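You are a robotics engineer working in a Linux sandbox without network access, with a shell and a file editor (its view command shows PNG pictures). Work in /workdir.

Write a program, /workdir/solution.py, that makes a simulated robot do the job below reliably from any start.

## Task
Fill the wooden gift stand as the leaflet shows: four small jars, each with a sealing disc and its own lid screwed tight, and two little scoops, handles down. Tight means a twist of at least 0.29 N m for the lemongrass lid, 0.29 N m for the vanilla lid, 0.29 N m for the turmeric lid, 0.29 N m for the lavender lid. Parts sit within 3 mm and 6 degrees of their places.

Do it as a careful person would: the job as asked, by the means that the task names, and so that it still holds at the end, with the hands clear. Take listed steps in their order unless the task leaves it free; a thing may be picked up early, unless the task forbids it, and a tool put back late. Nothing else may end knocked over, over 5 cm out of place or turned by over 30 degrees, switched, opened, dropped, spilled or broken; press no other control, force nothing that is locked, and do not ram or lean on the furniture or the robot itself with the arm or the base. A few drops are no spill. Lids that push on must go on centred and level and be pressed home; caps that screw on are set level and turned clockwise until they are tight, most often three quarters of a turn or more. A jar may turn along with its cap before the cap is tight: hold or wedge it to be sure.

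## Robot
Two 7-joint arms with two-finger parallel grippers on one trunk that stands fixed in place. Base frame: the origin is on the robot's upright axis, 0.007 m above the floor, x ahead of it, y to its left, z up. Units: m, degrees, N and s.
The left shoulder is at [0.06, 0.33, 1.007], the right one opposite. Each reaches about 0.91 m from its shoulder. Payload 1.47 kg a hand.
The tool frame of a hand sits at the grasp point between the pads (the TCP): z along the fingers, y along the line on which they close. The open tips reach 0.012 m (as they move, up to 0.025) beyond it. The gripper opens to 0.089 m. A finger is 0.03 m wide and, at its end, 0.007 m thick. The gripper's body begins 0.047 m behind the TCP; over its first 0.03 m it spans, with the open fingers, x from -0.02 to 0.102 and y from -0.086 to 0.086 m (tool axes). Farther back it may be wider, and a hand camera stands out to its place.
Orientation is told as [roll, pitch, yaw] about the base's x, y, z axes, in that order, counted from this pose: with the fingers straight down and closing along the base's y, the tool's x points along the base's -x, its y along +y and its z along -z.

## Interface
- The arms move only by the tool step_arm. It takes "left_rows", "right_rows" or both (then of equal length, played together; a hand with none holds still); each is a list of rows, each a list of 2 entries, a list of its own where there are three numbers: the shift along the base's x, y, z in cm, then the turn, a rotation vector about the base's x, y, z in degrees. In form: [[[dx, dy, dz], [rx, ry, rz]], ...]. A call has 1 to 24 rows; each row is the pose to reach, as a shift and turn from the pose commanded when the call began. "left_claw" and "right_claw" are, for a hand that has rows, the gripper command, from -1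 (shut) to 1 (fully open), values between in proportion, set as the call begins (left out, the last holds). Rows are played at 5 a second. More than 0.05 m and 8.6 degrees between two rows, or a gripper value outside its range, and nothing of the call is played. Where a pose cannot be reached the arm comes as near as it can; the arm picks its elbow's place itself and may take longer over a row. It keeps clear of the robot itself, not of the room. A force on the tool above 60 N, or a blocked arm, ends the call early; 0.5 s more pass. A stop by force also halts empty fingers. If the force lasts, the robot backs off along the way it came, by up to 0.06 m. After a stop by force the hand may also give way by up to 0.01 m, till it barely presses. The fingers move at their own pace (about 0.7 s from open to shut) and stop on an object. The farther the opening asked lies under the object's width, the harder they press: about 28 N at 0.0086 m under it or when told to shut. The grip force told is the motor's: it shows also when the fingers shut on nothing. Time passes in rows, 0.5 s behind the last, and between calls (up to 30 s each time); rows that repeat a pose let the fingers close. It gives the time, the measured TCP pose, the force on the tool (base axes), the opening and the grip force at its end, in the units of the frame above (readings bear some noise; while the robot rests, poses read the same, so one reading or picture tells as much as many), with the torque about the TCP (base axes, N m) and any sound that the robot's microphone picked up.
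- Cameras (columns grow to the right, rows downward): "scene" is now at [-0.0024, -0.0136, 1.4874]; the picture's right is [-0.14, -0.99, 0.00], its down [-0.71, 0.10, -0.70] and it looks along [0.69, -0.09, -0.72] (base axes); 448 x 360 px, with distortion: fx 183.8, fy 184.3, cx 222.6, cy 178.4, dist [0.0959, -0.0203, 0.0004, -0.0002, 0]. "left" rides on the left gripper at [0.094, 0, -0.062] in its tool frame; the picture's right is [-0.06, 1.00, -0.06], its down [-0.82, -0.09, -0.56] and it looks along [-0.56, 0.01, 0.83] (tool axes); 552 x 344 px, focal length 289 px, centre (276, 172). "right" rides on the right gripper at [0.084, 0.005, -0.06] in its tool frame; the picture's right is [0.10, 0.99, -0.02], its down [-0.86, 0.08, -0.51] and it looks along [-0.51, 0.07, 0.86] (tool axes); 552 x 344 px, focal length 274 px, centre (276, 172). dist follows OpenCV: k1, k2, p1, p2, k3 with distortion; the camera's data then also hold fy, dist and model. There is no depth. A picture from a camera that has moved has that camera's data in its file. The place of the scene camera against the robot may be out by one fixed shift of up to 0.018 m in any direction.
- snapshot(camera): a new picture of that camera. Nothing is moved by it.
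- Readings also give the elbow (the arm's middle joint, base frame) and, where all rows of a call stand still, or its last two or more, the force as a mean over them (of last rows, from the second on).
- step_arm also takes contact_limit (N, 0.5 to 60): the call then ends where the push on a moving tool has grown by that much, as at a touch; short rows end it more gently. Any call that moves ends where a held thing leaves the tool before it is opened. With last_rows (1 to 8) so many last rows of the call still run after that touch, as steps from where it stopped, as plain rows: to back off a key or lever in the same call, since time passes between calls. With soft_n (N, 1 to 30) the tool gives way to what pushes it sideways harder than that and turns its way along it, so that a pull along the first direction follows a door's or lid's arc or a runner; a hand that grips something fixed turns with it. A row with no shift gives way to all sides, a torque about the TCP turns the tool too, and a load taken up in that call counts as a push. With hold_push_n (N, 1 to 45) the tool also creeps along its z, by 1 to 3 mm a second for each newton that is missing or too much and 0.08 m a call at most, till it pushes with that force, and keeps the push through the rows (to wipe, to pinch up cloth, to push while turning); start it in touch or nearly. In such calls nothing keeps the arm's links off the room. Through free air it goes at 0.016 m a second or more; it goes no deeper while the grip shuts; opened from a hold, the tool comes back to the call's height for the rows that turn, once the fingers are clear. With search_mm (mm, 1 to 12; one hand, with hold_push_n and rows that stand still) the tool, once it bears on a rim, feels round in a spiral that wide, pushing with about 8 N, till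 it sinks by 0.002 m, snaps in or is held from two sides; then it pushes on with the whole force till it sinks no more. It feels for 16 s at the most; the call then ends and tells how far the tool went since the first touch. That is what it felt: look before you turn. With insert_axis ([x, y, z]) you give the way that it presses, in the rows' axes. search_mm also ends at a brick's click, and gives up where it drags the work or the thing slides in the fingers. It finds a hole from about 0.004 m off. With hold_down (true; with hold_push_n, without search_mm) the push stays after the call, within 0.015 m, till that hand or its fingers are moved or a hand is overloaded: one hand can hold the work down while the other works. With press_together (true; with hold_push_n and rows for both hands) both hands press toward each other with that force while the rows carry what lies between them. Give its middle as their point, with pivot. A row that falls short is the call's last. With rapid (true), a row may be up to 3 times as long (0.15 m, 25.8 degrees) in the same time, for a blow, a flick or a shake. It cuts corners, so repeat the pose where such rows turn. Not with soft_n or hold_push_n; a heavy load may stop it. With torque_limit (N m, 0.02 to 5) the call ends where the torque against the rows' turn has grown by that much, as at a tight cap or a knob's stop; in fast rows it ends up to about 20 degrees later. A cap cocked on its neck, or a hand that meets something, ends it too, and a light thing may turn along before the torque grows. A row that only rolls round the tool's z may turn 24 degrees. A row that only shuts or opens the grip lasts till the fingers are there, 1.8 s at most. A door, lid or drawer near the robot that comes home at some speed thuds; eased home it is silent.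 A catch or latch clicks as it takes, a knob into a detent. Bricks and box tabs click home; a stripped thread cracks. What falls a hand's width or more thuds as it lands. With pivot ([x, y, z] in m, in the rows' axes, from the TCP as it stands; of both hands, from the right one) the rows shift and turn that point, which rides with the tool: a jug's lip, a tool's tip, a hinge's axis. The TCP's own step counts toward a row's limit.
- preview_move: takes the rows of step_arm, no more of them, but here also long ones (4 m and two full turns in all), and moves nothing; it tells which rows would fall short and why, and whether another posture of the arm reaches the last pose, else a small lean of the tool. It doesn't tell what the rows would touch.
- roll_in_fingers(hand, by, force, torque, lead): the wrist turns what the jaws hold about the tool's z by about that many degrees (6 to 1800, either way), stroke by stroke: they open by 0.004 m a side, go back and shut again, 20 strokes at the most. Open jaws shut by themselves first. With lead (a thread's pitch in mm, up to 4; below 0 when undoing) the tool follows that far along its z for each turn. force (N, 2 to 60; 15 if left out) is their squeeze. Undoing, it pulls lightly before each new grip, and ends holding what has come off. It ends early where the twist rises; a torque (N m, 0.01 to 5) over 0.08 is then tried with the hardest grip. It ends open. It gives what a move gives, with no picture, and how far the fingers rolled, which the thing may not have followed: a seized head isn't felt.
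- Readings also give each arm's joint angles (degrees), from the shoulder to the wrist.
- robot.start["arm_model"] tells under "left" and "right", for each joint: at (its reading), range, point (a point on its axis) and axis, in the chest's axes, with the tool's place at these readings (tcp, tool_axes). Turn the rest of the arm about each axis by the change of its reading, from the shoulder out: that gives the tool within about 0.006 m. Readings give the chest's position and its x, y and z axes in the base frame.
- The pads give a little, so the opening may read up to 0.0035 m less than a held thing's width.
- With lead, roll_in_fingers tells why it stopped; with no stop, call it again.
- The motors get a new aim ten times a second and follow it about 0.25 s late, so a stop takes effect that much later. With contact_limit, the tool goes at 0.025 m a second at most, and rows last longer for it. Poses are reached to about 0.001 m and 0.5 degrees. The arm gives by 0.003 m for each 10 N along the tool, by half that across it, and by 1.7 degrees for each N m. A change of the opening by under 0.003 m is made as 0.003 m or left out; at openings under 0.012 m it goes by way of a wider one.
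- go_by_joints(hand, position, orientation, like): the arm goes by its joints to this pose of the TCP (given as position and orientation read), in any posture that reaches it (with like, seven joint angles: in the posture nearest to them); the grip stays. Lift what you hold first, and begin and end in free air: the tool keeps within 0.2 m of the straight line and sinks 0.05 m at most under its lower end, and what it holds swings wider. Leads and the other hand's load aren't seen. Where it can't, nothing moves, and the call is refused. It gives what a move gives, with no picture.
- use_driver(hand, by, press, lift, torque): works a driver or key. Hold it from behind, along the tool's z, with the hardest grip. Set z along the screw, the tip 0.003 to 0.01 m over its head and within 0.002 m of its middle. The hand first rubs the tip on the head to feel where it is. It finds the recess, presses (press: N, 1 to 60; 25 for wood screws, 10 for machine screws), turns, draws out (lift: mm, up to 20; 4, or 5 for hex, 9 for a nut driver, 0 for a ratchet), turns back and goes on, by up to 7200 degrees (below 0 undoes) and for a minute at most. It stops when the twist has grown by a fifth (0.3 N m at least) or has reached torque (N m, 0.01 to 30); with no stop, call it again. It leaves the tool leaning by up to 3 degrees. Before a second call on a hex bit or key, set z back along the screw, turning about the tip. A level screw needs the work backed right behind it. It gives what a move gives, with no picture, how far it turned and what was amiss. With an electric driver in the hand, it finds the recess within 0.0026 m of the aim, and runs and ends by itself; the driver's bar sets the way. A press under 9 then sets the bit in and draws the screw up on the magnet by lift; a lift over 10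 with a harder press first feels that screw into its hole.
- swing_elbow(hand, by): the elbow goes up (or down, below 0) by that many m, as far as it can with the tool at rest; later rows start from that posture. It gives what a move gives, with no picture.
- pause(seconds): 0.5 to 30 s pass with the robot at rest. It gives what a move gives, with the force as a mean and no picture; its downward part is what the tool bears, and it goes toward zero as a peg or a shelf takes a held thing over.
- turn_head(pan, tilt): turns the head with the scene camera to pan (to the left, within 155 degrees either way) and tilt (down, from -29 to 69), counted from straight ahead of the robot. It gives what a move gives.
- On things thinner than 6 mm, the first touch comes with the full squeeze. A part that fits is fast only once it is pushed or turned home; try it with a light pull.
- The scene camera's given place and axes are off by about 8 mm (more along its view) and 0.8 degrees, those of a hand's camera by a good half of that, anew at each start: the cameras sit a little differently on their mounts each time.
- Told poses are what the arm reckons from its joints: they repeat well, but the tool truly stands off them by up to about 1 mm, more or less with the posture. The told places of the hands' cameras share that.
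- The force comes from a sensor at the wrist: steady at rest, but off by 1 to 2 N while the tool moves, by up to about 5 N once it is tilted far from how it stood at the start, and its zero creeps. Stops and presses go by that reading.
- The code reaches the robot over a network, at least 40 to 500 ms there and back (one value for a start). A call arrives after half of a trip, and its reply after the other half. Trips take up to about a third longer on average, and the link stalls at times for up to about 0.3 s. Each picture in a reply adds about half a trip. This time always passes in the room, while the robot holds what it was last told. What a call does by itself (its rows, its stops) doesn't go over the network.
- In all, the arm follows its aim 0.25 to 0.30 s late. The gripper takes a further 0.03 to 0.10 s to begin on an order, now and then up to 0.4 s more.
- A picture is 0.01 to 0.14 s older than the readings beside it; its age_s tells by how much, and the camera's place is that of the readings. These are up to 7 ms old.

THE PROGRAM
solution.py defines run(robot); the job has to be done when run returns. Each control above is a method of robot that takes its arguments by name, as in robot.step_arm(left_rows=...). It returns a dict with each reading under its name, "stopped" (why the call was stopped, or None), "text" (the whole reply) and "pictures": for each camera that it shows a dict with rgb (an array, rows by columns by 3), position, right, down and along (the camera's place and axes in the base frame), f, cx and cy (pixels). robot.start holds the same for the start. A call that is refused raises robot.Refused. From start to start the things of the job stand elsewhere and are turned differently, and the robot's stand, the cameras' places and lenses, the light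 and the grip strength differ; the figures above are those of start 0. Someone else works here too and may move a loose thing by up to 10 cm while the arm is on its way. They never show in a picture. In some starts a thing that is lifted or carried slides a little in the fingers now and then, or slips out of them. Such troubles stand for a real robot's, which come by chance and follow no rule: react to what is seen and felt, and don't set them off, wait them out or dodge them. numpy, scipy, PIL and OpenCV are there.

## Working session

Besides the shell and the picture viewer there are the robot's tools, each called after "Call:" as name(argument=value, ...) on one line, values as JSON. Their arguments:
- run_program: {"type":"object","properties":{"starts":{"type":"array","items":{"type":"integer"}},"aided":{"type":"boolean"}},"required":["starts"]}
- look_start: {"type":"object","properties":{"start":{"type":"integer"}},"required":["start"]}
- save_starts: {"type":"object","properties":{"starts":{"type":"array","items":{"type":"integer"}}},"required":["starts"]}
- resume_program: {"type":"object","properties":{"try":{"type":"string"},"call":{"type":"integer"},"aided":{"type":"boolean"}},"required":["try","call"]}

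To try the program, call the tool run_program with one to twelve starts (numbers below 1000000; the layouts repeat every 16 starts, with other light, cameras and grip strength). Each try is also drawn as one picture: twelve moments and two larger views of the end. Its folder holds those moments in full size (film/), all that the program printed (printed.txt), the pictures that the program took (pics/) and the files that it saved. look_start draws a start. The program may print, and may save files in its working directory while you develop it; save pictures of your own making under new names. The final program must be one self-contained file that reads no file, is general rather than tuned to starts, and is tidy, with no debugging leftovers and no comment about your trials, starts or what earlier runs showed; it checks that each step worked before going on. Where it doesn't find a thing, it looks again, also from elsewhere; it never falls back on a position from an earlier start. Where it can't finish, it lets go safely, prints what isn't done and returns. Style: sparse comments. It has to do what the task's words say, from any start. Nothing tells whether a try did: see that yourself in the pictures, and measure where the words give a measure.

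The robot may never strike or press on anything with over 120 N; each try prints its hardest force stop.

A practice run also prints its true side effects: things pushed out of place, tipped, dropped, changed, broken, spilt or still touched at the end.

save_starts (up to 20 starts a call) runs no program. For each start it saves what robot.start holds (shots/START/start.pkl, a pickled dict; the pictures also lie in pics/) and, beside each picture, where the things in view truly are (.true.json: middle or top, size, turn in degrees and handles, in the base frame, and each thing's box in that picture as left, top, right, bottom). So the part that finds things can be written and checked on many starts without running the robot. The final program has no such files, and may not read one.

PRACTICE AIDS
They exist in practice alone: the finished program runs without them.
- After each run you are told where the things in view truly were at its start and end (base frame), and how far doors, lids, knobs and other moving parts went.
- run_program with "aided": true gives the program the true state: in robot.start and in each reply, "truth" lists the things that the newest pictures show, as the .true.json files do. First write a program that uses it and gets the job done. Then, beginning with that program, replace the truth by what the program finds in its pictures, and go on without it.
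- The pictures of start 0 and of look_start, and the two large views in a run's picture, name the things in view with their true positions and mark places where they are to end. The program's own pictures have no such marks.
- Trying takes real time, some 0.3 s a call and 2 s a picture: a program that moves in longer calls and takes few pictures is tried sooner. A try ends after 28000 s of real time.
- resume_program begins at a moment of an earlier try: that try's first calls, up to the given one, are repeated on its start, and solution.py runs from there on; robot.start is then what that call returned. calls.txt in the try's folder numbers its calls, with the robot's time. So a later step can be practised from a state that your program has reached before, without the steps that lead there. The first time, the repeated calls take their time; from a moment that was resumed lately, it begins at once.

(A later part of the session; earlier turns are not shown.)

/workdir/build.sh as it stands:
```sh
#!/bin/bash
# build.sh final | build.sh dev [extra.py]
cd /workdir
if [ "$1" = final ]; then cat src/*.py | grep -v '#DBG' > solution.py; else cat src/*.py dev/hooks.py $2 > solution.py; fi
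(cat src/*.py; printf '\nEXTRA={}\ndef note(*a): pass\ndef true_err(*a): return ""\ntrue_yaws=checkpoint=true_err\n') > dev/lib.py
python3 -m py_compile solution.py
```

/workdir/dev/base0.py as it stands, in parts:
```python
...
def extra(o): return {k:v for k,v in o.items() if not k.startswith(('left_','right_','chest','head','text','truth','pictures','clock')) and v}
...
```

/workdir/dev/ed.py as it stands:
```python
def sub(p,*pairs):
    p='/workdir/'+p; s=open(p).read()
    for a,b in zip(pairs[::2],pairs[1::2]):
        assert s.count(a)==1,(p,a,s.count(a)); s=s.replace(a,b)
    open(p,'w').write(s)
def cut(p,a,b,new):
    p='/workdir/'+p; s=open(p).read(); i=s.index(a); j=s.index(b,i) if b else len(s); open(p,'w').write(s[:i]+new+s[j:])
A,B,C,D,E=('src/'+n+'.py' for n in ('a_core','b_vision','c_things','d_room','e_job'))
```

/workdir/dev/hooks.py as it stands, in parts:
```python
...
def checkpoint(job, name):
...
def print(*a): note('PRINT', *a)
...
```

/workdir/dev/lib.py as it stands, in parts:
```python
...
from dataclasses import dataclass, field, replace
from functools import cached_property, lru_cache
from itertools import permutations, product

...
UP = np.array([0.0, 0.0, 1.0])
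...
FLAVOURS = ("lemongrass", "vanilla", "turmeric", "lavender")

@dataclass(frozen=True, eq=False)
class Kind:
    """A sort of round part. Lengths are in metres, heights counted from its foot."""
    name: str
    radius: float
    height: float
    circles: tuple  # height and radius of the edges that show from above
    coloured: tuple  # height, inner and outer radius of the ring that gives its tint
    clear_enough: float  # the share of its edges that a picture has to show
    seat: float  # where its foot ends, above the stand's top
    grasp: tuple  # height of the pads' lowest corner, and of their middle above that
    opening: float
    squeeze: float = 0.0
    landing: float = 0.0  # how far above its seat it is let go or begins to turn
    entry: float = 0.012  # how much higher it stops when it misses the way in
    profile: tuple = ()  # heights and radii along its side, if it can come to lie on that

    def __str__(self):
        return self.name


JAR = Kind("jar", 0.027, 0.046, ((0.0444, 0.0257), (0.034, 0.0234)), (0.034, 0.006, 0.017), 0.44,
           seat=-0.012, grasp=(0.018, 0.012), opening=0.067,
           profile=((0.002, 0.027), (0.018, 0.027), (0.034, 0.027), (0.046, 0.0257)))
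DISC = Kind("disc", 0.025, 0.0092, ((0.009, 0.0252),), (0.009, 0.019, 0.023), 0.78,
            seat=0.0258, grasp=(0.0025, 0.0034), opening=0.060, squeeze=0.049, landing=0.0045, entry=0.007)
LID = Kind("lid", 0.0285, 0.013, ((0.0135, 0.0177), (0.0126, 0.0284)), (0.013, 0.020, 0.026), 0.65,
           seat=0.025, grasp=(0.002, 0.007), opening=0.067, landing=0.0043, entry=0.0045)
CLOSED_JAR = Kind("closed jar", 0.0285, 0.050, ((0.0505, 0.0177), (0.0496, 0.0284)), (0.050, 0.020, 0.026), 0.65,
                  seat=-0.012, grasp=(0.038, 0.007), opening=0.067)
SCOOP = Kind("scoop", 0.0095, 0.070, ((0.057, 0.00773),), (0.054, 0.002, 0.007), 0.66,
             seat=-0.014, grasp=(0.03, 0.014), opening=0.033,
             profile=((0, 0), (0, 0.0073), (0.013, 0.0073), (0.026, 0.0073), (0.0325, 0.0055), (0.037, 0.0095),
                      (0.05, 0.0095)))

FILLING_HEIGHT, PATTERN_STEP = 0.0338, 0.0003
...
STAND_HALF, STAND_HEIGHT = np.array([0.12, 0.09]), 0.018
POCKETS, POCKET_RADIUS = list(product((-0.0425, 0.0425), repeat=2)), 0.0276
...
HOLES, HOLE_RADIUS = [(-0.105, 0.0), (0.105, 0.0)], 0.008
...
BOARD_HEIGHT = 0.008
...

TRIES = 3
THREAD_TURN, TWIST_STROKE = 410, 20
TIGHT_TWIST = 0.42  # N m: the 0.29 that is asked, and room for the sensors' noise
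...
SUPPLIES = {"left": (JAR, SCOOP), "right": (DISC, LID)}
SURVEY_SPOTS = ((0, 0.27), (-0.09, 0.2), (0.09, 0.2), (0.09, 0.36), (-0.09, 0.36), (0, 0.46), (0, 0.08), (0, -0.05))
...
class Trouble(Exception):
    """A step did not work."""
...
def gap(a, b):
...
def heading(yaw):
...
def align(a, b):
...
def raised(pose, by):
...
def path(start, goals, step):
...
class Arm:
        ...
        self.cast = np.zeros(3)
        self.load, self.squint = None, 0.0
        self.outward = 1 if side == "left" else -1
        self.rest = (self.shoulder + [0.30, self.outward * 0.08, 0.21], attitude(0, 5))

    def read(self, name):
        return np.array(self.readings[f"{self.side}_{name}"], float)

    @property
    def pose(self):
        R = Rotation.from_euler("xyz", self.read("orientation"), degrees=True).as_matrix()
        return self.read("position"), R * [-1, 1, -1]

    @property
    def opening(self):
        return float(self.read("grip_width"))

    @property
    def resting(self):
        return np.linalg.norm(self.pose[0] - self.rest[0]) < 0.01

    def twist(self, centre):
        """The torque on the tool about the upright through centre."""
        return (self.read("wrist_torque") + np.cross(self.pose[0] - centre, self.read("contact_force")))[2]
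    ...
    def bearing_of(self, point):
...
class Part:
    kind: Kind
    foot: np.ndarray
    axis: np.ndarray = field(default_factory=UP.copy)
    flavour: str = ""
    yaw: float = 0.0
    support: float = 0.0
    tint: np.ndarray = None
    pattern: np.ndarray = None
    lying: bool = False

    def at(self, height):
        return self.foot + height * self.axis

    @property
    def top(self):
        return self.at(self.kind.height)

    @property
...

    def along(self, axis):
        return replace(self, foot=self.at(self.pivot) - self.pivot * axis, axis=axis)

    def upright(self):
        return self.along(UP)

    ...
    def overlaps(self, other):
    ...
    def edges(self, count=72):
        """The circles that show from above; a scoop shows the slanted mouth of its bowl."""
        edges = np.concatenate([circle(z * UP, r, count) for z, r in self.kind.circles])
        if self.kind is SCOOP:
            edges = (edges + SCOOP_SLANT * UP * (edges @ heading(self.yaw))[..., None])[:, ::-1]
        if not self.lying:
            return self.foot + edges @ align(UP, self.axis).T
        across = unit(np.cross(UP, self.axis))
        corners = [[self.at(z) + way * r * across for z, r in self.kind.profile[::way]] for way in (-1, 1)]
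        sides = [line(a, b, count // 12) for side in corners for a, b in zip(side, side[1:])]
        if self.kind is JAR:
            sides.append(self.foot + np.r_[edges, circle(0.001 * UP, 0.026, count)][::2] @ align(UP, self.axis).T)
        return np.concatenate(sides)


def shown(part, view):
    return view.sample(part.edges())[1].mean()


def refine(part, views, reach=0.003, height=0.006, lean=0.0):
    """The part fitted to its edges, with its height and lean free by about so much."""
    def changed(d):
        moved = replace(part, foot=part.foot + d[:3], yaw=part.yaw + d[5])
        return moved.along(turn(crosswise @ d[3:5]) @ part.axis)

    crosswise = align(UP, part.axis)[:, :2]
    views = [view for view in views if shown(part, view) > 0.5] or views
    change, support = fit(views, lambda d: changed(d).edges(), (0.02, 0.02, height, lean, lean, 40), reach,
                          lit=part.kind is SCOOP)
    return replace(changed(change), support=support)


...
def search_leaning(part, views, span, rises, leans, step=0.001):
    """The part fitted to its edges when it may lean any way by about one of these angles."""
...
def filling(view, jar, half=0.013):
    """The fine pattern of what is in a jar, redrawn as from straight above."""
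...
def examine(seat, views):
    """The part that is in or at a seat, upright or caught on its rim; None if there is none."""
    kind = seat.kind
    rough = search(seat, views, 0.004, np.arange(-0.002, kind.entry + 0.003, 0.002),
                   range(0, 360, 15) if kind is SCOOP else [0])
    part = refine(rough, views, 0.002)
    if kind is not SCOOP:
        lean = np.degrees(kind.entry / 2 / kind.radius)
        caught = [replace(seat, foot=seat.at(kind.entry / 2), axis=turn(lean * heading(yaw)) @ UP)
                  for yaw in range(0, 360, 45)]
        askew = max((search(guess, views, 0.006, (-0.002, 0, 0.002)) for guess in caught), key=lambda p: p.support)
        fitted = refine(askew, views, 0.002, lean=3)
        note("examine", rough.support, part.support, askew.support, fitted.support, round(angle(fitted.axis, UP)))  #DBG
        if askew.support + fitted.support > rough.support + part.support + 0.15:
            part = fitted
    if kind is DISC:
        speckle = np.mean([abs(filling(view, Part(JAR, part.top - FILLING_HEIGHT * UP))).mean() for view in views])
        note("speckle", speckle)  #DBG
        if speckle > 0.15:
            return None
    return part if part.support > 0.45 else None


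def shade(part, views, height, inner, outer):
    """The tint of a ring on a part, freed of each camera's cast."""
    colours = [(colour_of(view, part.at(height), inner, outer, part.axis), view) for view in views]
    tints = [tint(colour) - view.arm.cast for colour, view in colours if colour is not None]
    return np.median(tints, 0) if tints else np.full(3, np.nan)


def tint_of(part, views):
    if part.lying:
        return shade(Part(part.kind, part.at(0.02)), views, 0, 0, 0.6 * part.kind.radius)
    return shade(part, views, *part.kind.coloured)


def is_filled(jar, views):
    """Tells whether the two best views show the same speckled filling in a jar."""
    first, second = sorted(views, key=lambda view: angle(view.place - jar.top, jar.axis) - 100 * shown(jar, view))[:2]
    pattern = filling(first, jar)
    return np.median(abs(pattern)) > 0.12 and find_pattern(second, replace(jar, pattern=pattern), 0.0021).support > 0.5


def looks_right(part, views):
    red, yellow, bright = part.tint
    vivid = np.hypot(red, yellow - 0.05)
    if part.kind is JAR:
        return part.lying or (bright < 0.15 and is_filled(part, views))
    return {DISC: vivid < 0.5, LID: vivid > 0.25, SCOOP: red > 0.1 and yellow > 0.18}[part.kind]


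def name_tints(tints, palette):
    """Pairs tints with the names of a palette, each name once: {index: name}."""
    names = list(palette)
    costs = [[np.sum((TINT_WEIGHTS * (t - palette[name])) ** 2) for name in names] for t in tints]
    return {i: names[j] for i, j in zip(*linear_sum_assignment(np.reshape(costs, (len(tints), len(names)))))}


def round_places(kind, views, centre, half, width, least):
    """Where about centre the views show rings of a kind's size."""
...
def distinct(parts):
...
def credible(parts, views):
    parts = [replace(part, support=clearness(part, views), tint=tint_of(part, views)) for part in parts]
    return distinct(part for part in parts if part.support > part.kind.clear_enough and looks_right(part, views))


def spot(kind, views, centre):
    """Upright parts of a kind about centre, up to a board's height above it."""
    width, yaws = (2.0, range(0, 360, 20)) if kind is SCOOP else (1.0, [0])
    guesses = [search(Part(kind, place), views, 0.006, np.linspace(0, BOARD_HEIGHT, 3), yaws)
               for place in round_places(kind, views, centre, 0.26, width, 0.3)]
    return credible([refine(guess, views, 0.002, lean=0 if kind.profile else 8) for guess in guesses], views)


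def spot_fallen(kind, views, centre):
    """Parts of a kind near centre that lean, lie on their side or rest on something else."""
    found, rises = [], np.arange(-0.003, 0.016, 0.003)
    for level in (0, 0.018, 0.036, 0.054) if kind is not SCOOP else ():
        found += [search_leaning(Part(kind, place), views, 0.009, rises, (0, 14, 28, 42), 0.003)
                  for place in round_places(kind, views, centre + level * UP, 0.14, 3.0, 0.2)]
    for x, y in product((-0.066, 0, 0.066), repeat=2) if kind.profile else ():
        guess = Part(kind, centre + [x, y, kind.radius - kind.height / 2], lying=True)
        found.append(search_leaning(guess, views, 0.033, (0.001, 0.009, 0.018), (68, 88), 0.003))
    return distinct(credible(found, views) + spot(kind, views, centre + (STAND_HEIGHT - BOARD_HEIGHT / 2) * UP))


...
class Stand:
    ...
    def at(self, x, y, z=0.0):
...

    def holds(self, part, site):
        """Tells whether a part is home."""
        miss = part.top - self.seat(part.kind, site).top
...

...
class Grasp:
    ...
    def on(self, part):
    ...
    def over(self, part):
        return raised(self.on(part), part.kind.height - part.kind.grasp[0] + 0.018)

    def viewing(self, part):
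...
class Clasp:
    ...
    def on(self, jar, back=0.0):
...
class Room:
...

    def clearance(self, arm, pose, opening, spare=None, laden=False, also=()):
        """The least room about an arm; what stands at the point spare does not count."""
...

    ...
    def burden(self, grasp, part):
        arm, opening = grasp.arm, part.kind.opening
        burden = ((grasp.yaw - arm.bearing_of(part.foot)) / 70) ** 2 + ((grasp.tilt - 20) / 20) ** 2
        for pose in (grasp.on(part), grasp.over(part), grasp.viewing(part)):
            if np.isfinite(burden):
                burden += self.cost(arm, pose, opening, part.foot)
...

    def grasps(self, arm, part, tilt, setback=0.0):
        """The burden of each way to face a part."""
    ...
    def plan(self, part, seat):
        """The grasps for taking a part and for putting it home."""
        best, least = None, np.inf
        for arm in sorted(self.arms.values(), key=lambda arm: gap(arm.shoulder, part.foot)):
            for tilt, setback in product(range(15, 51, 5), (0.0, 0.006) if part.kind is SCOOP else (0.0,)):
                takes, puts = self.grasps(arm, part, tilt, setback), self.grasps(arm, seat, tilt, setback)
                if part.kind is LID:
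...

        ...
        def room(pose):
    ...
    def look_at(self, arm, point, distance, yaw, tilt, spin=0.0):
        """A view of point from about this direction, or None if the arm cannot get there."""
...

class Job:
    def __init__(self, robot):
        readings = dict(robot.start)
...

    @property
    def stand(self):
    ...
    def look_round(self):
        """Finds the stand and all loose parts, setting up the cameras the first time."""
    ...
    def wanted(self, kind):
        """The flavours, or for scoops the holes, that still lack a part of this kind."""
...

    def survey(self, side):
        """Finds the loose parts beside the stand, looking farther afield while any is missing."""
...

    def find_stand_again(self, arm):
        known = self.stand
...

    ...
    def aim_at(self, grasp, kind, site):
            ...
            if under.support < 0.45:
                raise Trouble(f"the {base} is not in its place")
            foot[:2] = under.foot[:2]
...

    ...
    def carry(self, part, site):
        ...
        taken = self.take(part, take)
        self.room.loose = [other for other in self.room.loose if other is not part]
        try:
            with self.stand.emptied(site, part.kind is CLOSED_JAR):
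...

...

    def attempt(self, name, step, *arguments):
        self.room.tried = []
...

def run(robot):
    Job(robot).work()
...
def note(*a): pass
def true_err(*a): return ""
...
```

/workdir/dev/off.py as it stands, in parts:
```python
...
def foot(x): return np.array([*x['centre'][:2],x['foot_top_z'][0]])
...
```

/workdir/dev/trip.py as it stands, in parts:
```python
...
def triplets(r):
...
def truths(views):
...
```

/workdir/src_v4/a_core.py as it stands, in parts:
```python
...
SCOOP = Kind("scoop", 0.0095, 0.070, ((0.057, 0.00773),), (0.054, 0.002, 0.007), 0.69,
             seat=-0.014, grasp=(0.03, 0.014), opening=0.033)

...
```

```bash
cd /workdir && cat dev/drops.py; cat tmp/d4.py; cat dev/margins.py; ls runs | tail -30; df -h . | tail -1; grep -l "slipped out" runs/*/log.txt | grep -v 025_ | while read f; do echo $f; grep "TROUBLE.*slipped out" $f; done
```

```text
def dev_run(robot):
    rng = np.random.default_rng(int(1e6 * robot.start["pictures"]["left"]["f"]) % 99991)
    job = Job(robot); job.attempt("looking round", lambda: None)
    EXTRA["sweeps"] = []; EXTRA["drops"] = []

    def drop(kind, site, flavour):
        try:
            parts = [p for p in job.room.loose if p.kind is kind and p.flavour in (flavour, "")]
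            part = min(parts, key=lambda part: gap(part.foot, job.stand.centre))
            take, put = job.room.plan(part, job.stand.seat(kind, site)); arm = take.arm
            job.take(part, take); job.room.loose = [o for o in job.room.loose if o is not part]
            job.lift(arm, 0.025)
            goal = arm.bringing(job.stand.seat(kind, site).foot + 0.035 * UP, attitude(put.yaw, put.tilt))
            move = arm.move
            def short(*goals, step=0.04, **kw):
                poses = path(arm.aim, goals, 0.008); k = int(rng.uniform(0.3, 1) * len(poses)) + 1
                return arm.play(poses[:k], **kw)
            arm.move = short
            try: job.room.travel(arm, goal)
            except Trouble: pass
            finally: del arm.move
            at = arm.held().foot; arm.load = None; arm.grip(kind.opening)
            note("DROP", kind, at - job.stand.centre); EXTRA["drops"].append((_W.n, kind.name, at))
            arm.move(raised(arm.aim, 0.06))
        except (Trouble, ValueError) as t:
            note("TROUBLE", t)

    def sweep(side):
        arm = job.arms[side]; job.clear_hands(); first = len(_W.pics)
        for ahead, aside in SURVEY_SPOTS:
            if aside > 0.4: continue
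            centre = job.stand.at(0, 0, -STAND_HEIGHT) + [ahead, arm.outward * aside, 0]
            for x, y, tilt in ((-0.02, 0.04, 38), (0.03, 0, 28), (-0.03, -0.05, 30)):
                try: job.room.look_at(arm, centre + [x, arm.outward * y, 0.03], 0.3, 0, tilt)
                except Trouble as t: note("TROUBLE", t)
        EXTRA["sweeps"].append((side, first, len(_W.pics), job.stand.centre, job.stand.yaw, [(k.name, s) for k, s in job.stand.filled]))

    sites = list(job.stand.sites.items()); mode = rng.integers(3); note("mode", mode)
    placed = 1 if mode == 0 else 4
    for i, (flavour, site) in enumerate(sites):
        if i < placed: job.attempt(flavour, job.fit_part, JAR, site, flavour)
        else: drop(JAR, site, flavour)
    if mode:
        order = rng.permutation(4)
        for j, i in enumerate(order): drop(DISC if (j < 3) == (mode == 1) else LID, sites[i][1], sites[i][0])
        drop(LID if mode == 1 else DISC, sites[order[0]][1], sites[order[0]][0])
        sweep("right")
    for site in HOLES: drop(SCOOP, site, "")
    sweep("left")
    job.unsure = True; checkpoint(job, "end")
import sys,time,os; sys.path.insert(0,'/workdir/dev')
from trip import *
cases=pickle.load(open('/workdir/tmp/fallen.pkl','rb')); K=dict(jar=JAR,disc=DISC,lid=LID,scoop=SCOOP); ims=[]
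for n in map(int,sys.argv[1:]):
    r,side,a,b,kind,x=cases[n]; k=K[kind]
    D,_,c,views=min((t for t in triplets(r) if a<=t[3][0].i<b),key=lambda t:gap(t[2],x['centre']))
    p=search_leaning(Part(k,x['centre']-k.height/2*UP,lying=True),views,0.003,(0,),(x['tilt'],),0.0015)
    q=refine(search(p.along(-p.axis),views,0.008),views,.002,lean=5)
    print(n,f"{p.support:.2f} {search(p,views,0).support:.2f} lean {p.lean:.0f}/{x['tilt']}",np.round(1000*(p.middle-x['centre']),1),f'rev {q.support:.2f} {search(q,views,0).support:.2f}',np.round(tint_of(p,views),2))
    v=min(views,key=lambda v:gap(v.place,p.middle)); im,pr=crop(v,p.middle,.05,280)
    for e in pr(p.edges()[:,0]): cv2.circle(im,tuple(np.round(e*16).astype(int)),16,(0,0,255),-1,cv2.LINE_AA,4)
    ims.append(im)
tile(ims,5,'/workdir/tmp/a.png')
# margins.py runs... : lowest scores of each check
import sys,re,collections,numpy as np
d=collections.defaultdict(list)
for r in sys.argv[1:]:
    kind=''
    for l in open(r+'/log.txt'):
        l=l.replace('closed jar','closed'); w=l.split()
        if len(w)<3: continue
        f=[float(x) for x in re.findall(r'(?<![\d\[])-?\d\.\d{4}\b',l)]; t=r.split('start')[1]+w[0]
        if w[1]=='plan': kind=w[2]
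        if w[1]=='twistplan': kind='closed'
        if not f: continue
        if w[1]=='take': d['near '+w[2]].append((f[0],t)); d['exact '+w[2]].append((f[1],t))
        if w[1] in('survey','inspect'): d[w[1]+' '+w[2]].append((f[0],t))
        if w[1] in('under',): d[w[1]+' for '+kind].append((f[0],t))
        if w[1]=='follow': d['follow '+kind].append((max(f[:2]),t))
        if w[1] in('track','refound','spot_stand'): d[w[1]].append((f[0],t))
        if w[1]=='speckle': d[w[1]].append((-f[0],t))
for k,v in sorted(d.items()):
    v=sorted(x for x in v if x[0]!=0); print(f'{k:15s} n{len(v):4d} med {v[len(v)//2][0]:.2f} 5% {v[len(v)//20][0]:.2f} low',' '.join(f'{a:.2f}@{b}' for a,b in v[:3]))
020_start6
020_start9
021_start10
022_start0
023_start16
023_start18
023_start19
023_start20
023_start21
023_start23
023_start24
023_start26
023_start27
023_start28
023_start29
023_start30
024_start16
024_start22
025_start32
025_start33
025_start34
025_start35
025_start36
025_start37
025_start38
025_start39
025_start40
025_start41
025_start43
025_start47
/dev/vda        252G  6.2G   76G   8% /
runs/016_start0/log.txt
[495] TROUBLE tightening the lemongrass lid the closed jar slipped out of the fingers
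runs/016_start10/log.txt
[64] TROUBLE turmeric jar the jar slipped out of the fingers
[520] TROUBLE tightening the lemongrass lid the closed jar slipped out of the fingers
runs/016_start4/log.txt
[562] TROUBLE tightening the turmeric lid the closed jar slipped out of the fingers
runs/016_start6/log.txt
[370] TROUBLE lemongrass lid the lid slipped out of the fingers
runs/020_start0/log.txt
[67] TROUBLE turmeric jar the jar slipped out of the fingers
runs/020_start3/log.txt
[124] TROUBLE lavender jar the jar slipped out of the fingers
runs/020_start4/log.txt
[208] TROUBLE lavender disc the disc slipped out of the fingers
```

```bash
cd /workdir && python3 - <<'E'
import sys; sys.path.insert(0,'dev')
from ed import *
sub(C,"lit=part.kind is SCOOP)","lit=part.kind is SCOOP and not part.lying)")
E
./build.sh dev && time python3 tmp/d4.py 36 38 6 21 27 28 35 40 53 61
```

```text
36 0.63 0.40 lean 62/62 [ 0.7 -1.3 -1.3] rev 0.64 0.36 [ 0.06  0.16 -0.4 ]
38 0.67 0.29 lean 88/90 [-0.2  1.6 -0.9] rev 0.64 0.26 [ 0.18 -0.13 -0.38]
6 0.72 0.78 lean 83/87 [ 1.7  0.3 -0.2] rev 0.50 0.50 [0.19 0.46 0.07]
21 0.75 0.77 lean 101/87 [ 0.7  0.1 -0.1] rev 0.44 0.42 [0.12 0.31 0.29]
27 0.84 0.77 lean 93/103 [-0.1 -0.   2. ] rev 0.53 0.52 [0.13 0.29 0.2 ]
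28 0.80 0.87 lean 77/73 [ 0.2 -1.4  2.8] rev 0.46 0.46 [0.21 0.36 0.21]
35 0.86 0.76 lean 88/85 [-0.3 -1.6  1.6] rev 0.62 0.38 [ 0.29  0.4  -0.17]
40 0.79 0.70 lean 66/66 [ 0.3  2.2 -0.6] rev 0.50 0.36 [ 0.14  0.27 -0.05]
53 0.86 0.73 lean 85/87 [ 0.9 -1.   0.1] rev 0.53 0.47 [ 0.22  0.31 -0.11]
61 0.64 0.36 lean 80/77 [ 3.3  3.8 -2.2] rev 0.54 0.29 [ 0.23  0.43 -0.15]
real	0m8.330s
user	0m7.729s
sys	0m0.340s
```

View /workdir/tmp/a.png

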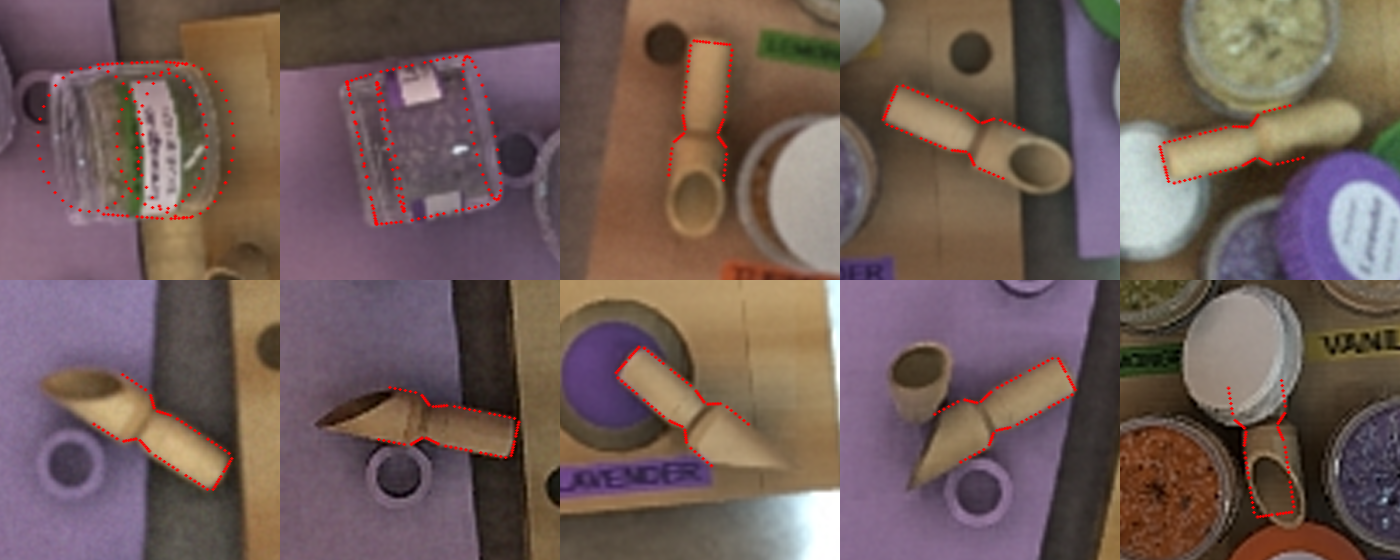

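```bash
cd /workdir && cp -r src src_v5_lying && python3 - <<'E'
import sys; sys.path.insert(0,'dev')
from ed import *
sub(A,"""    profile: tuple = ()  # heights and radii along its side, if it can come to lie on that
""","",
""", opening=0.067,
           profile=((0.002, 0.027), (0.018, 0.027), (0.034, 0.027), (0.046, 0.0257)))""",", opening=0.067)",
""", opening=0.033,
             profile=((0, 0), (0, 0.0073), (0.013, 0.0073), (0.026, 0.0073), (0.0325, 0.0055), (0.037, 0.0095),
                      (0.05, 0.0095)))""",", opening=0.033)")
sub(C,"    lying: bool = False\n","",
'''    @property
    def pivot(self):
        """The height of the point that its edges fix best."""
        return self.kind.height / 2 if self.lying else self.kind.circles[0][0]

    def along(self, axis):
        return replace(self, foot=self.at(self.pivot) - self.pivot * axis, axis=axis)
''','''    def along(self, axis):
        """The part turned about the middle of its upper edge, which pictures fix best."""
        height = self.kind.circles[0][0]
        return replace(self, foot=self.at(height) - height * axis, axis=axis)
''',
"lit=part.kind is SCOOP and not part.lying)","lit=part.kind is SCOOP)")
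cut(C,"        if not self.lying:","\n\ndef shown","        return self.foot + edges @ align(UP, self.axis).T\n")
cut(C,"def tint_of(","def is_filled","")
cut(C,"def looks_right(","def name_tints",'''def looks_right(part, views):
    red, yellow, bright = part.tint
    vivid = np.hypot(red, yellow - 0.05)
    if part.kind is JAR:
        return bright < 0.15 and is_filled(part, views)
    if part.kind is DISC:
        return vivid < 0.5 and is_plain(part, views)
    return vivid > 0.25 if part.kind is LID else red > 0.1 and yellow > 0.18


''')
cut(C,"    if kind is DISC:\n        speckle","def shade",'''    return part if part.support > 0.45 and (kind is not DISC or is_plain(part, views)) else None


''')
sub(C,"def looks_right(",'''def is_plain(part, views):
    top = Part(JAR, part.top - FILLING_HEIGHT * UP)
    note("speckle", np.mean([abs(filling(view, top)).mean() for view in views]))  #DBG
    return np.mean([abs(filling(view, top)).mean() for view in views]) < 0.15


def looks_right(''',
"tint=tint_of(part, views))","tint=shade(part, views, *part.kind.coloured))",
"lean=0 if kind.profile else 8)","lean=8 * (kind in (DISC, LID)))")
cut(C,"def spot_fallen(","@dataclass\nclass Stand",'''def spot_fallen(kind, views, centre):
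    """Parts of a kind near centre that lean or rest on something else."""
    found = [search_leaning(Part(kind, place), views, 0.009, np.arange(-0.003, 0.016, 0.003), (0, 14, 28, 42), 0.003)
             for level in (0, 0.018, 0.036, 0.054) if kind is not SCOOP
             for place in round_places(kind, views, centre + level * UP, 0.14, 3.0, 0.2)]
    return credible(found, views) + spot(kind, views, centre + (STAND_HEIGHT - BOARD_HEIGHT / 2) * UP)


''')
E
./build.sh dev; cat > tmp/e1.py <<'E'
# fallen pass on all sweeps of run 025, and plain pass on all triplets: true and false scores
import sys,time; sys.path.insert(0,'/workdir/dev')
from trip import *
runs=sorted(glob.glob('/workdir/runs/025_*')+glob.glob('/workdir/runs/023_*'))[int(sys.argv[1])::2]
for k in (JAR,DISC,LID,SCOOP): object.__setattr__(k,'clear_enough',0.4)
lib.is_plain=lambda *a:True
out=[]
for r in runs:
  for D,side,c,views in triplets(r):
    T=truths(views); sweep=any(a<=views[0].i<b for _,a,b,*_ in D.extra.get('sweeps',[]))
    for kind in SUPPLIES[side]:
      for how,f in (('spot',spot),('fallen',spot_fallen))[:1+sweep]:
        t0=time.time(); found=distinct(f(kind,views,c)); t0=time.time()-t0
        for p in found:
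            x=min(T,key=lambda x:np.linalg.norm(p.middle-x['centre'])); d=np.linalg.norm(p.middle-x['centre'])
            sp=np.mean([abs(filling(v,Part(JAR,p.top-FILLING_HEIGHT*UP))).mean() for v in views])
            out.append(dict(run=r[-11:],n=views[-1].n,i=views[0].i,kind=kind.name,how=how,support=p.support,lean=p.lean,name=x['name'],tilt=x['tilt'],d=d,speck=sp,nv=sum(shown(p,v)>.8 for v in views),off=gap(p.foot,c),rel=p.foot-D.stand.centre+[0,0,.018],tint=p.tint,t=t0,foot=p.foot,axis=p.axis))
pickle.dump(out,open(f'/workdir/tmp/e1_{sys.argv[1]}.pkl','wb'))
E
(OMP_NUM_THREADS=1 python3 tmp/e1.py 0 > tmp/e1_0.log 2>&1 & OMP_NUM_THREADS=1 python3 tmp/e1.py 1 > tmp/e1_1.log 2>&1 &) ; sleep 20; cat tmp/e1_?.log
```

```text
(no output)
```

```bash
cd /workdir && for i in $(seq 55); do [ -f tmp/e1_0.pkl -a -f tmp/e1_1.pkl ] && break; sleep 10; done; ls tmp/e1_*; cat tmp/e1_?.log; pgrep -f e1.py
```

```text
tmp/e1_0.log
tmp/e1_1.log
Traceback (most recent call last):
  File "/workdir/tmp/e1.py", line 17, in <module>
    out.append(dict(run=r[-11:],n=views[-1].n,i=views[0].i,kind=kind.name,how=how,support=p.support,lean=p.lean,name=x['name'],tilt=x['tilt'],d=d,speck=sp,nv=sum(shown(p,v)>.8 for v in views),off=gap(p.foot,c),rel=p.foot-D.stand.centre+[0,0,.018],tint=p.tint,t=t0,foot=p.foot,axis=p.axis))
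                                                                                                                                    ~^^^^^^^^
KeyError: 'tilt'
Traceback (most recent call last):
  File "/workdir/tmp/e1.py", line 17, in <module>
    out.append(dict(run=r[-11:],n=views[-1].n,i=views[0].i,kind=kind.name,how=how,support=p.support,lean=p.lean,name=x['name'],tilt=x['tilt'],d=d,speck=sp,nv=sum(shown(p,v)>.8 for v in views),off=gap(p.foot,c),rel=p.foot-D.stand.centre+[0,0,.018],tint=p.tint,t=t0,foot=p.foot,axis=p.axis))
                                                                                                                                    ~^^^^^^^^
KeyError: 'tilt'
```

```bash
cd /workdir && sed -i "s/tilt=x\['tilt'\]/tilt=x.get('tilt',0)/; s/^for r in runs:/for r in runs:\n  print(r,flush=True)/" tmp/e1.py && (OMP_NUM_THREADS=1 python3 tmp/e1.py 0 > tmp/e1_0.log 2>&1 & OMP_NUM_THREADS=1 python3 tmp/e1.py 1 > tmp/e1_1.log 2>&1 &) ; sleep 5; for i in $(seq 55); do pgrep -f tmp/e1.py >/dev/null || break; sleep 10; done; tail -qn2 tmp/e1_?.log
```

```text
/workdir/runs/025_start32
/workdir/runs/025_start34
/workdir/runs/025_start37
/workdir/runs/025_start39
```

```bash
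cd /workdir && for i in $(seq 55); do pgrep -f tmp/e1.py >/dev/null || break; sleep 10; done; tail -qn1 tmp/e1_?.log; cat > tmp/e2.py <<'E'
import numpy as np,pickle
R=sum((pickle.load(open(f'/workdir/tmp/e1_{k}.pkl','rb')) for k in (0,1)),[])
np.set_printoptions(precision=2,suppress=True,linewidth=200)
for r in R:
    same=r['name'].endswith(r['kind']) and not r['name'].startswith(('glass','shea','flour'))
    r['cls']='true' if same and r['d']<.012 else 'near' if same and r['d']<.035 else 'false'
P=lambda a,k:np.percentile([r[k] for r in a],[0,3,50,97,100])
if __name__=='__main__':
 for k in ('jar','disc','lid','scoop'):
  for how in ('spot','fallen'):
    for cls in ('true','near','false'):
      a=[r for r in R if r['kind']==k and r['how']==how and r['cls']==cls and r['rel'][0]<.2]
      if a: print(k,how,cls,len(a),'sup',P(a,'support'),*(('speck',P(a,'speck')) if k=='disc' else ()),f"t{np.mean([r['t'] for r in a]):.1f}")
 print()
 for r in R:
    if r['kind']=='jar' and r['cls']!='false' and r['tilt']>4 and r['off']<.1: print(r['run'][-2:],r['n'],r['how'][0],r['name'][6:9],r['tilt'],f"{r['lean']:.0f} s{r['support']:.2f} e{1000*r['d']:.0f}",end=' | ')
E
python3 tmp/e2.py
```

```text
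/workdir/runs/025_start38
/workdir/runs/025_start41Traceback (most recent call last):
  File "/workdir/tmp/e2.py", line 2, in <module>
    R=sum((pickle.load(open(f'/workdir/tmp/e1_{k}.pkl','rb')) for k in (0,1)),[])
  File "/workdir/tmp/e2.py", line 2, in <genexpr>
    R=sum((pickle.load(open(f'/workdir/tmp/e1_{k}.pkl','rb')) for k in (0,1)),[])
                       ~~~~^^^^^^^^^^^^^^^^^^^^^^^^^^^^^^^^^
FileNotFoundError: [Errno 2] No such file or directory: '/workdir/tmp/e1_0.pkl'
```

```bash
cd /workdir && python3 - <<'E'
import sys; sys.path.insert(0,'dev')
from ed import *
cut(E,"    def survey(self, side):","    def find_stand_again",'''    def fresh(self, parts, known):
        """Those of the parts that are neither known, nor home, nor among the things at the back."""
        return [part for part in distinct(parts) if part.foot[0] < self.stand.centre[0] + 0.25
                and not any(part.overlaps(other) for other in known)
                and (part.kind, self.stand.site_under(part)) not in self.stand.filled]

    def survey(self, side):
        """Finds the loose parts on one side. While any is missing it looks farther afield, then for fallen ones."""
        arm, found, sights = self.arms[side], {kind: [] for kind in SUPPLIES[side]}, []

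        def lacking():
            return [kind for kind, parts in found.items() if len(parts) < len(self.wanted(kind))]

        for ahead, aside in takewhile(lambda _: lacking(), SURVEY_SPOTS):
            centre = self.stand.at(0, 0, -STAND_HEIGHT) + [ahead, arm.outward * aside, 0]
            views = [self.room.look_at(arm, centre + [x, arm.outward * y, 0.03], 0.3, 0, tilt)
                     for x, y, tilt in ((-0.02, 0.04, 38), (0.03, 0, 28), (-0.03, -0.05, 30))]
            views = [view for view in views if view]
            if len(views) > 1:
                sights.append((views, centre))
                for kind in lacking():
                    found[kind] += self.fresh(spot(kind, views, centre), found[kind])
        for kind in lacking():
            found[kind] += self.fresh([part for sight in sights for part in spot_fallen(kind, *sight)], found[kind])
        for kind, parts in found.items():
            if len(parts) != len(self.wanted(kind)): note("COUNT", kind, len(parts), len(self.wanted(kind)))  #DBG
            self.take_stock(kind, parts[:len(self.wanted(kind))])

    def take_stock(self, kind, parts):
        if kind in self.palettes:
            palette = self.palettes[kind]
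            for i, name in name_tints([p.tint for p in parts], {n: palette[n] for n in self.wanted(kind)}).items():
                parts[i].flavour = name
            if len(parts) == len(FLAVOURS):
                palette.update({part.flavour: part.tint for part in parts})
        self.room.loose = [part for part in self.room.loose if part.kind is not kind]
        for part in parts:
            note("survey", kind, part.flavour, part.support, round(part.lean), true_err(kind, part.foot))  #DBG
            site = self.stand.site_under(part)
            if kind is DISC and (JAR, site) in self.stand.filled:
                self.stand.filled.add((DISC, site))
            else:
                self.room.loose.append(part)

''')
sub(A,"from itertools import permutations, product","from itertools import permutations, product, takewhile")
sub(C,'''    def holds(self, part, site):''','''    def site_under(self, part):
        return next((site for site in POCKETS + HOLES if gap(part.middle, self.at(*site)) < 0.012), None)

    def holds(self, part, site):''')
sub(D,'''        return raised(self.on(part), part.kind.height - part.kind.grasp[0] + 0.018)
''','''        return self.on(replace(part, foot=part.at(part.kind.height - part.kind.grasp[0] + 0.018)))
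''',
'''        burden = ((grasp.yaw - arm.bearing_of(part.foot)) / 70) ** 2 + ((grasp.tilt - 20) / 20) ** 2
''','''        burden = ((grasp.yaw - arm.bearing_of(part.foot)) / 70) ** 2 + ((grasp.tilt - 20) / 20) ** 2
        burden += (part.axis @ heading(grasp.yaw + 90) / 0.08) ** 2
''',
'''        best, least = None, np.inf
        for arm in sorted(''','''        best, least, without = None, np.inf, copy(self)
        without.forget(part)
        for arm in sorted(''',
"self.grasps(arm, seat, tilt, setback)","without.grasps(arm, seat, tilt, setback)",
'''    def clearance(self''','''    def forget(self, part):
        self.loose = [other for other in self.loose if other is not part]

    def clearance(self''')
sub(E,"        self.room.loose = [other for other in self.room.loose if other is not part]\n","        self.room.forget(part)\n")
E
for i in $(seq 55); do pgrep -f tmp/e1.py >/dev/null || break; sleep 10; done; python3 tmp/e2.py
```

```text
Traceback (most recent call last):
  File "/workdir/tmp/e2.py", line 2, in <module>
    R=sum((pickle.load(open(f'/workdir/tmp/e1_{k}.pkl','rb')) for k in (0,1)),[])
  File "/workdir/tmp/e2.py", line 2, in <genexpr>
    R=sum((pickle.load(open(f'/workdir/tmp/e1_{k}.pkl','rb')) for k in (0,1)),[])
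                       ~~~~^^^^^^^^^^^^^^^^^^^^^^^^^^^^^^^^^
FileNotFoundError: [Errno 2] No such file or directory: '/workdir/tmp/e1_0.pkl'
```

```bash
cd /workdir && python3 - <<'E'
import sys; sys.path.insert(0,'dev')
from ed import *
sub(E,"found[kind] += self.fresh(spot(kind, views, centre), found[kind])","found[kind] = self.astray(found[kind] + spot(kind, views, centre))",
"            found[kind] += self.fresh([part for sight in sights for part in spot_fallen(kind, *sight)], found[kind])\n",
"""            fallen = self.astray(part for sight in sights for part in spot_fallen(kind, *sight))
            found[kind] += [part for part in fallen if not any(map(part.overlaps, found[kind]))]
""")
cut(E,"    def fresh(self","    def survey",'''    def astray(self, parts):
        """Those of the parts that are neither home nor among the things at the back, the clearest first."""
        return [part for part in distinct(parts) if part.foot[0] < self.stand.centre[0] + 0.25
                and (part.kind, self.stand.site_under(part)) not in self.stand.filled]

''')
cut(E,"    def attempt(self","def run(robot)",'''    def attempt(self, name, action):
        checkpoint(self, name)  #DBG
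        try:
            if self.unsure:
                self.look_round()
            self.unsure = False
            action()
        except Trouble as trouble:
            note("TROUBLE", name, trouble)  #DBG
            print(f"{name}: {trouble}")
            self.unsure = True
        return not self.unsure

    def steps(self):
        for flavour, site in self.stand.sites.items():
            goals = [(kind, site) for kind in (JAR, DISC, LID, CLOSED_JAR)]
            for stage, kind in enumerate((JAR, DISC, LID)):
                yield Step(f"{flavour} {kind}", stage, goals[stage], {*goals[:stage]},
                           partial(self.fit_part, kind, site, flavour))
            yield Step(f"tightening the {flavour} lid", 3, goals[3], {*goals[:3]}, partial(self.finish_jar, site))
        for side, site in zip(("right", "left"), sorted(HOLES, key=lambda site: self.stand.at(*site)[1])):
            yield Step(f"{side} scoop", 4, (SCOOP, site), set(), partial(self.fit_part, SCOOP, site, ""))

    def work(self):
        if not any(self.attempt("looking round", lambda: None) for _ in range(TRIES)):
            print("Not done: nothing is in the stand.")
            return
        steps = list(self.steps())
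        while due := [s for s in steps if s.goal not in self.done and s.needs <= self.done and s.tries < STEP_TRIES]:
            # A step that has failed twice waits for the others of its stage, which may clear its way.
            step = min(due, key=lambda step: (step.stage, step.tries // 2))
            step.tries, self.room.tried = step.tries + 1, step.grasps
            self.attempt(step.name, step.action)
        self.unsure = False
        any(self.attempt("clearing the hands", self.clear_hands) for _ in range(TRIES))
        undone = [step.name for step in steps if step.goal not in self.done]
        print(f"Not done: {', '.join(undone)}." if undone else "The stand is filled.")


''')
sub(E,"\nclass Job:",'''
@dataclass
class Step:
    name: str
    stage: int
    goal: tuple
    needs: set
    action: partial
    tries: int = 0
    grasps: list = field(default_factory=list)


class Job:''',
'''                raise Trouble(f"the {base} is not in its place")''','''                self.done.discard((base, site))
                raise Trouble(f"the {base} is not in its place")''')
sub(A,"import cached_property, lru_cache","import cached_property, lru_cache, partial","TRIES = 3\n","TRIES, STEP_TRIES = 3, 5\n")
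E
for i in $(seq 55); do pgrep -f tmp/e1.py >/dev/null || break; sleep 10; done; tail -qn1 tmp/e1_?.log; python3 tmp/e2.py
```

```text
/workdir/runs/025_start43
/workdir/runs/025_start47
jar spot true 275 sup [0.41 0.53 0.71 0.86 0.9 ] t0.9
jar spot near 4 sup [0.5  0.51 0.59 0.6  0.6 ] t0.9
jar spot false 8 sup [0.44 0.45 0.5  0.55 0.56] t1.1
jar fallen true 116 sup [0.44 0.49 0.71 0.85 0.9 ] t19.3
jar fallen near 7 sup [0.52 0.53 0.55 0.6  0.61] t11.7
jar fallen false 32 sup [0.4  0.4  0.45 0.61 0.62] t17.5
disc spot true 274 sup [0.49 0.59 0.98 0.99 0.99] speck [0.01 0.01 0.03 0.05 0.19] t0.7
disc spot near 13 sup [0.41 0.44 0.55 0.67 0.68] speck [0.02 0.02 0.03 0.09 0.11] t0.8
disc spot false 391 sup [0.4  0.41 0.53 0.79 0.83] speck [0.01 0.04 0.26 0.47 0.53] t0.8
disc fallen true 168 sup [0.44 0.52 0.93 0.99 0.99] speck [0.01 0.01 0.03 0.08 0.19] t13.1
disc fallen near 112 sup [0.4  0.43 0.64 0.74 0.8 ] speck [0.01 0.01 0.03 0.19 0.39] t12.6
disc fallen false 800 sup [0.4  0.41 0.54 0.82 0.9 ] speck [0.01 0.03 0.27 0.47 0.56] t14.7
lid spot true 280 sup [0.4  0.52 0.95 0.98 0.99] t1.0
lid spot near 19 sup [0.4  0.41 0.51 0.6  0.62] t1.1
lid spot false 137 sup [0.4  0.41 0.55 0.68 0.72] t1.1
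lid fallen true 158 sup [0.44 0.48 0.89 0.98 0.99] t18.0
lid fallen near 117 sup [0.41 0.41 0.55 0.66 0.72] t18.1
lid fallen false 314 sup [0.4  0.41 0.49 0.6  0.65] t20.0
scoop spot true 128 sup [0.54 0.64 0.94 0.96 0.97] t1.4
scoop spot near 20 sup [0.4  0.41 0.45 0.68 0.79] t1.7
scoop spot false 82 sup [0.4  0.41 0.46 0.54 0.57] t1.7
scoop fallen true 37 sup [0.42 0.55 0.93 0.96 0.97] t1.2
scoop fallen near 9 sup [0.41 0.41 0.48 0.57 0.58] t1.4
scoop fallen false 40 sup [0.4  0.4  0.47 0.59 0.61] t1.6

40 155 f lem 62 16 s0.53 e11 | 40 173 f lem 62 30 s0.48 e7 | 
```

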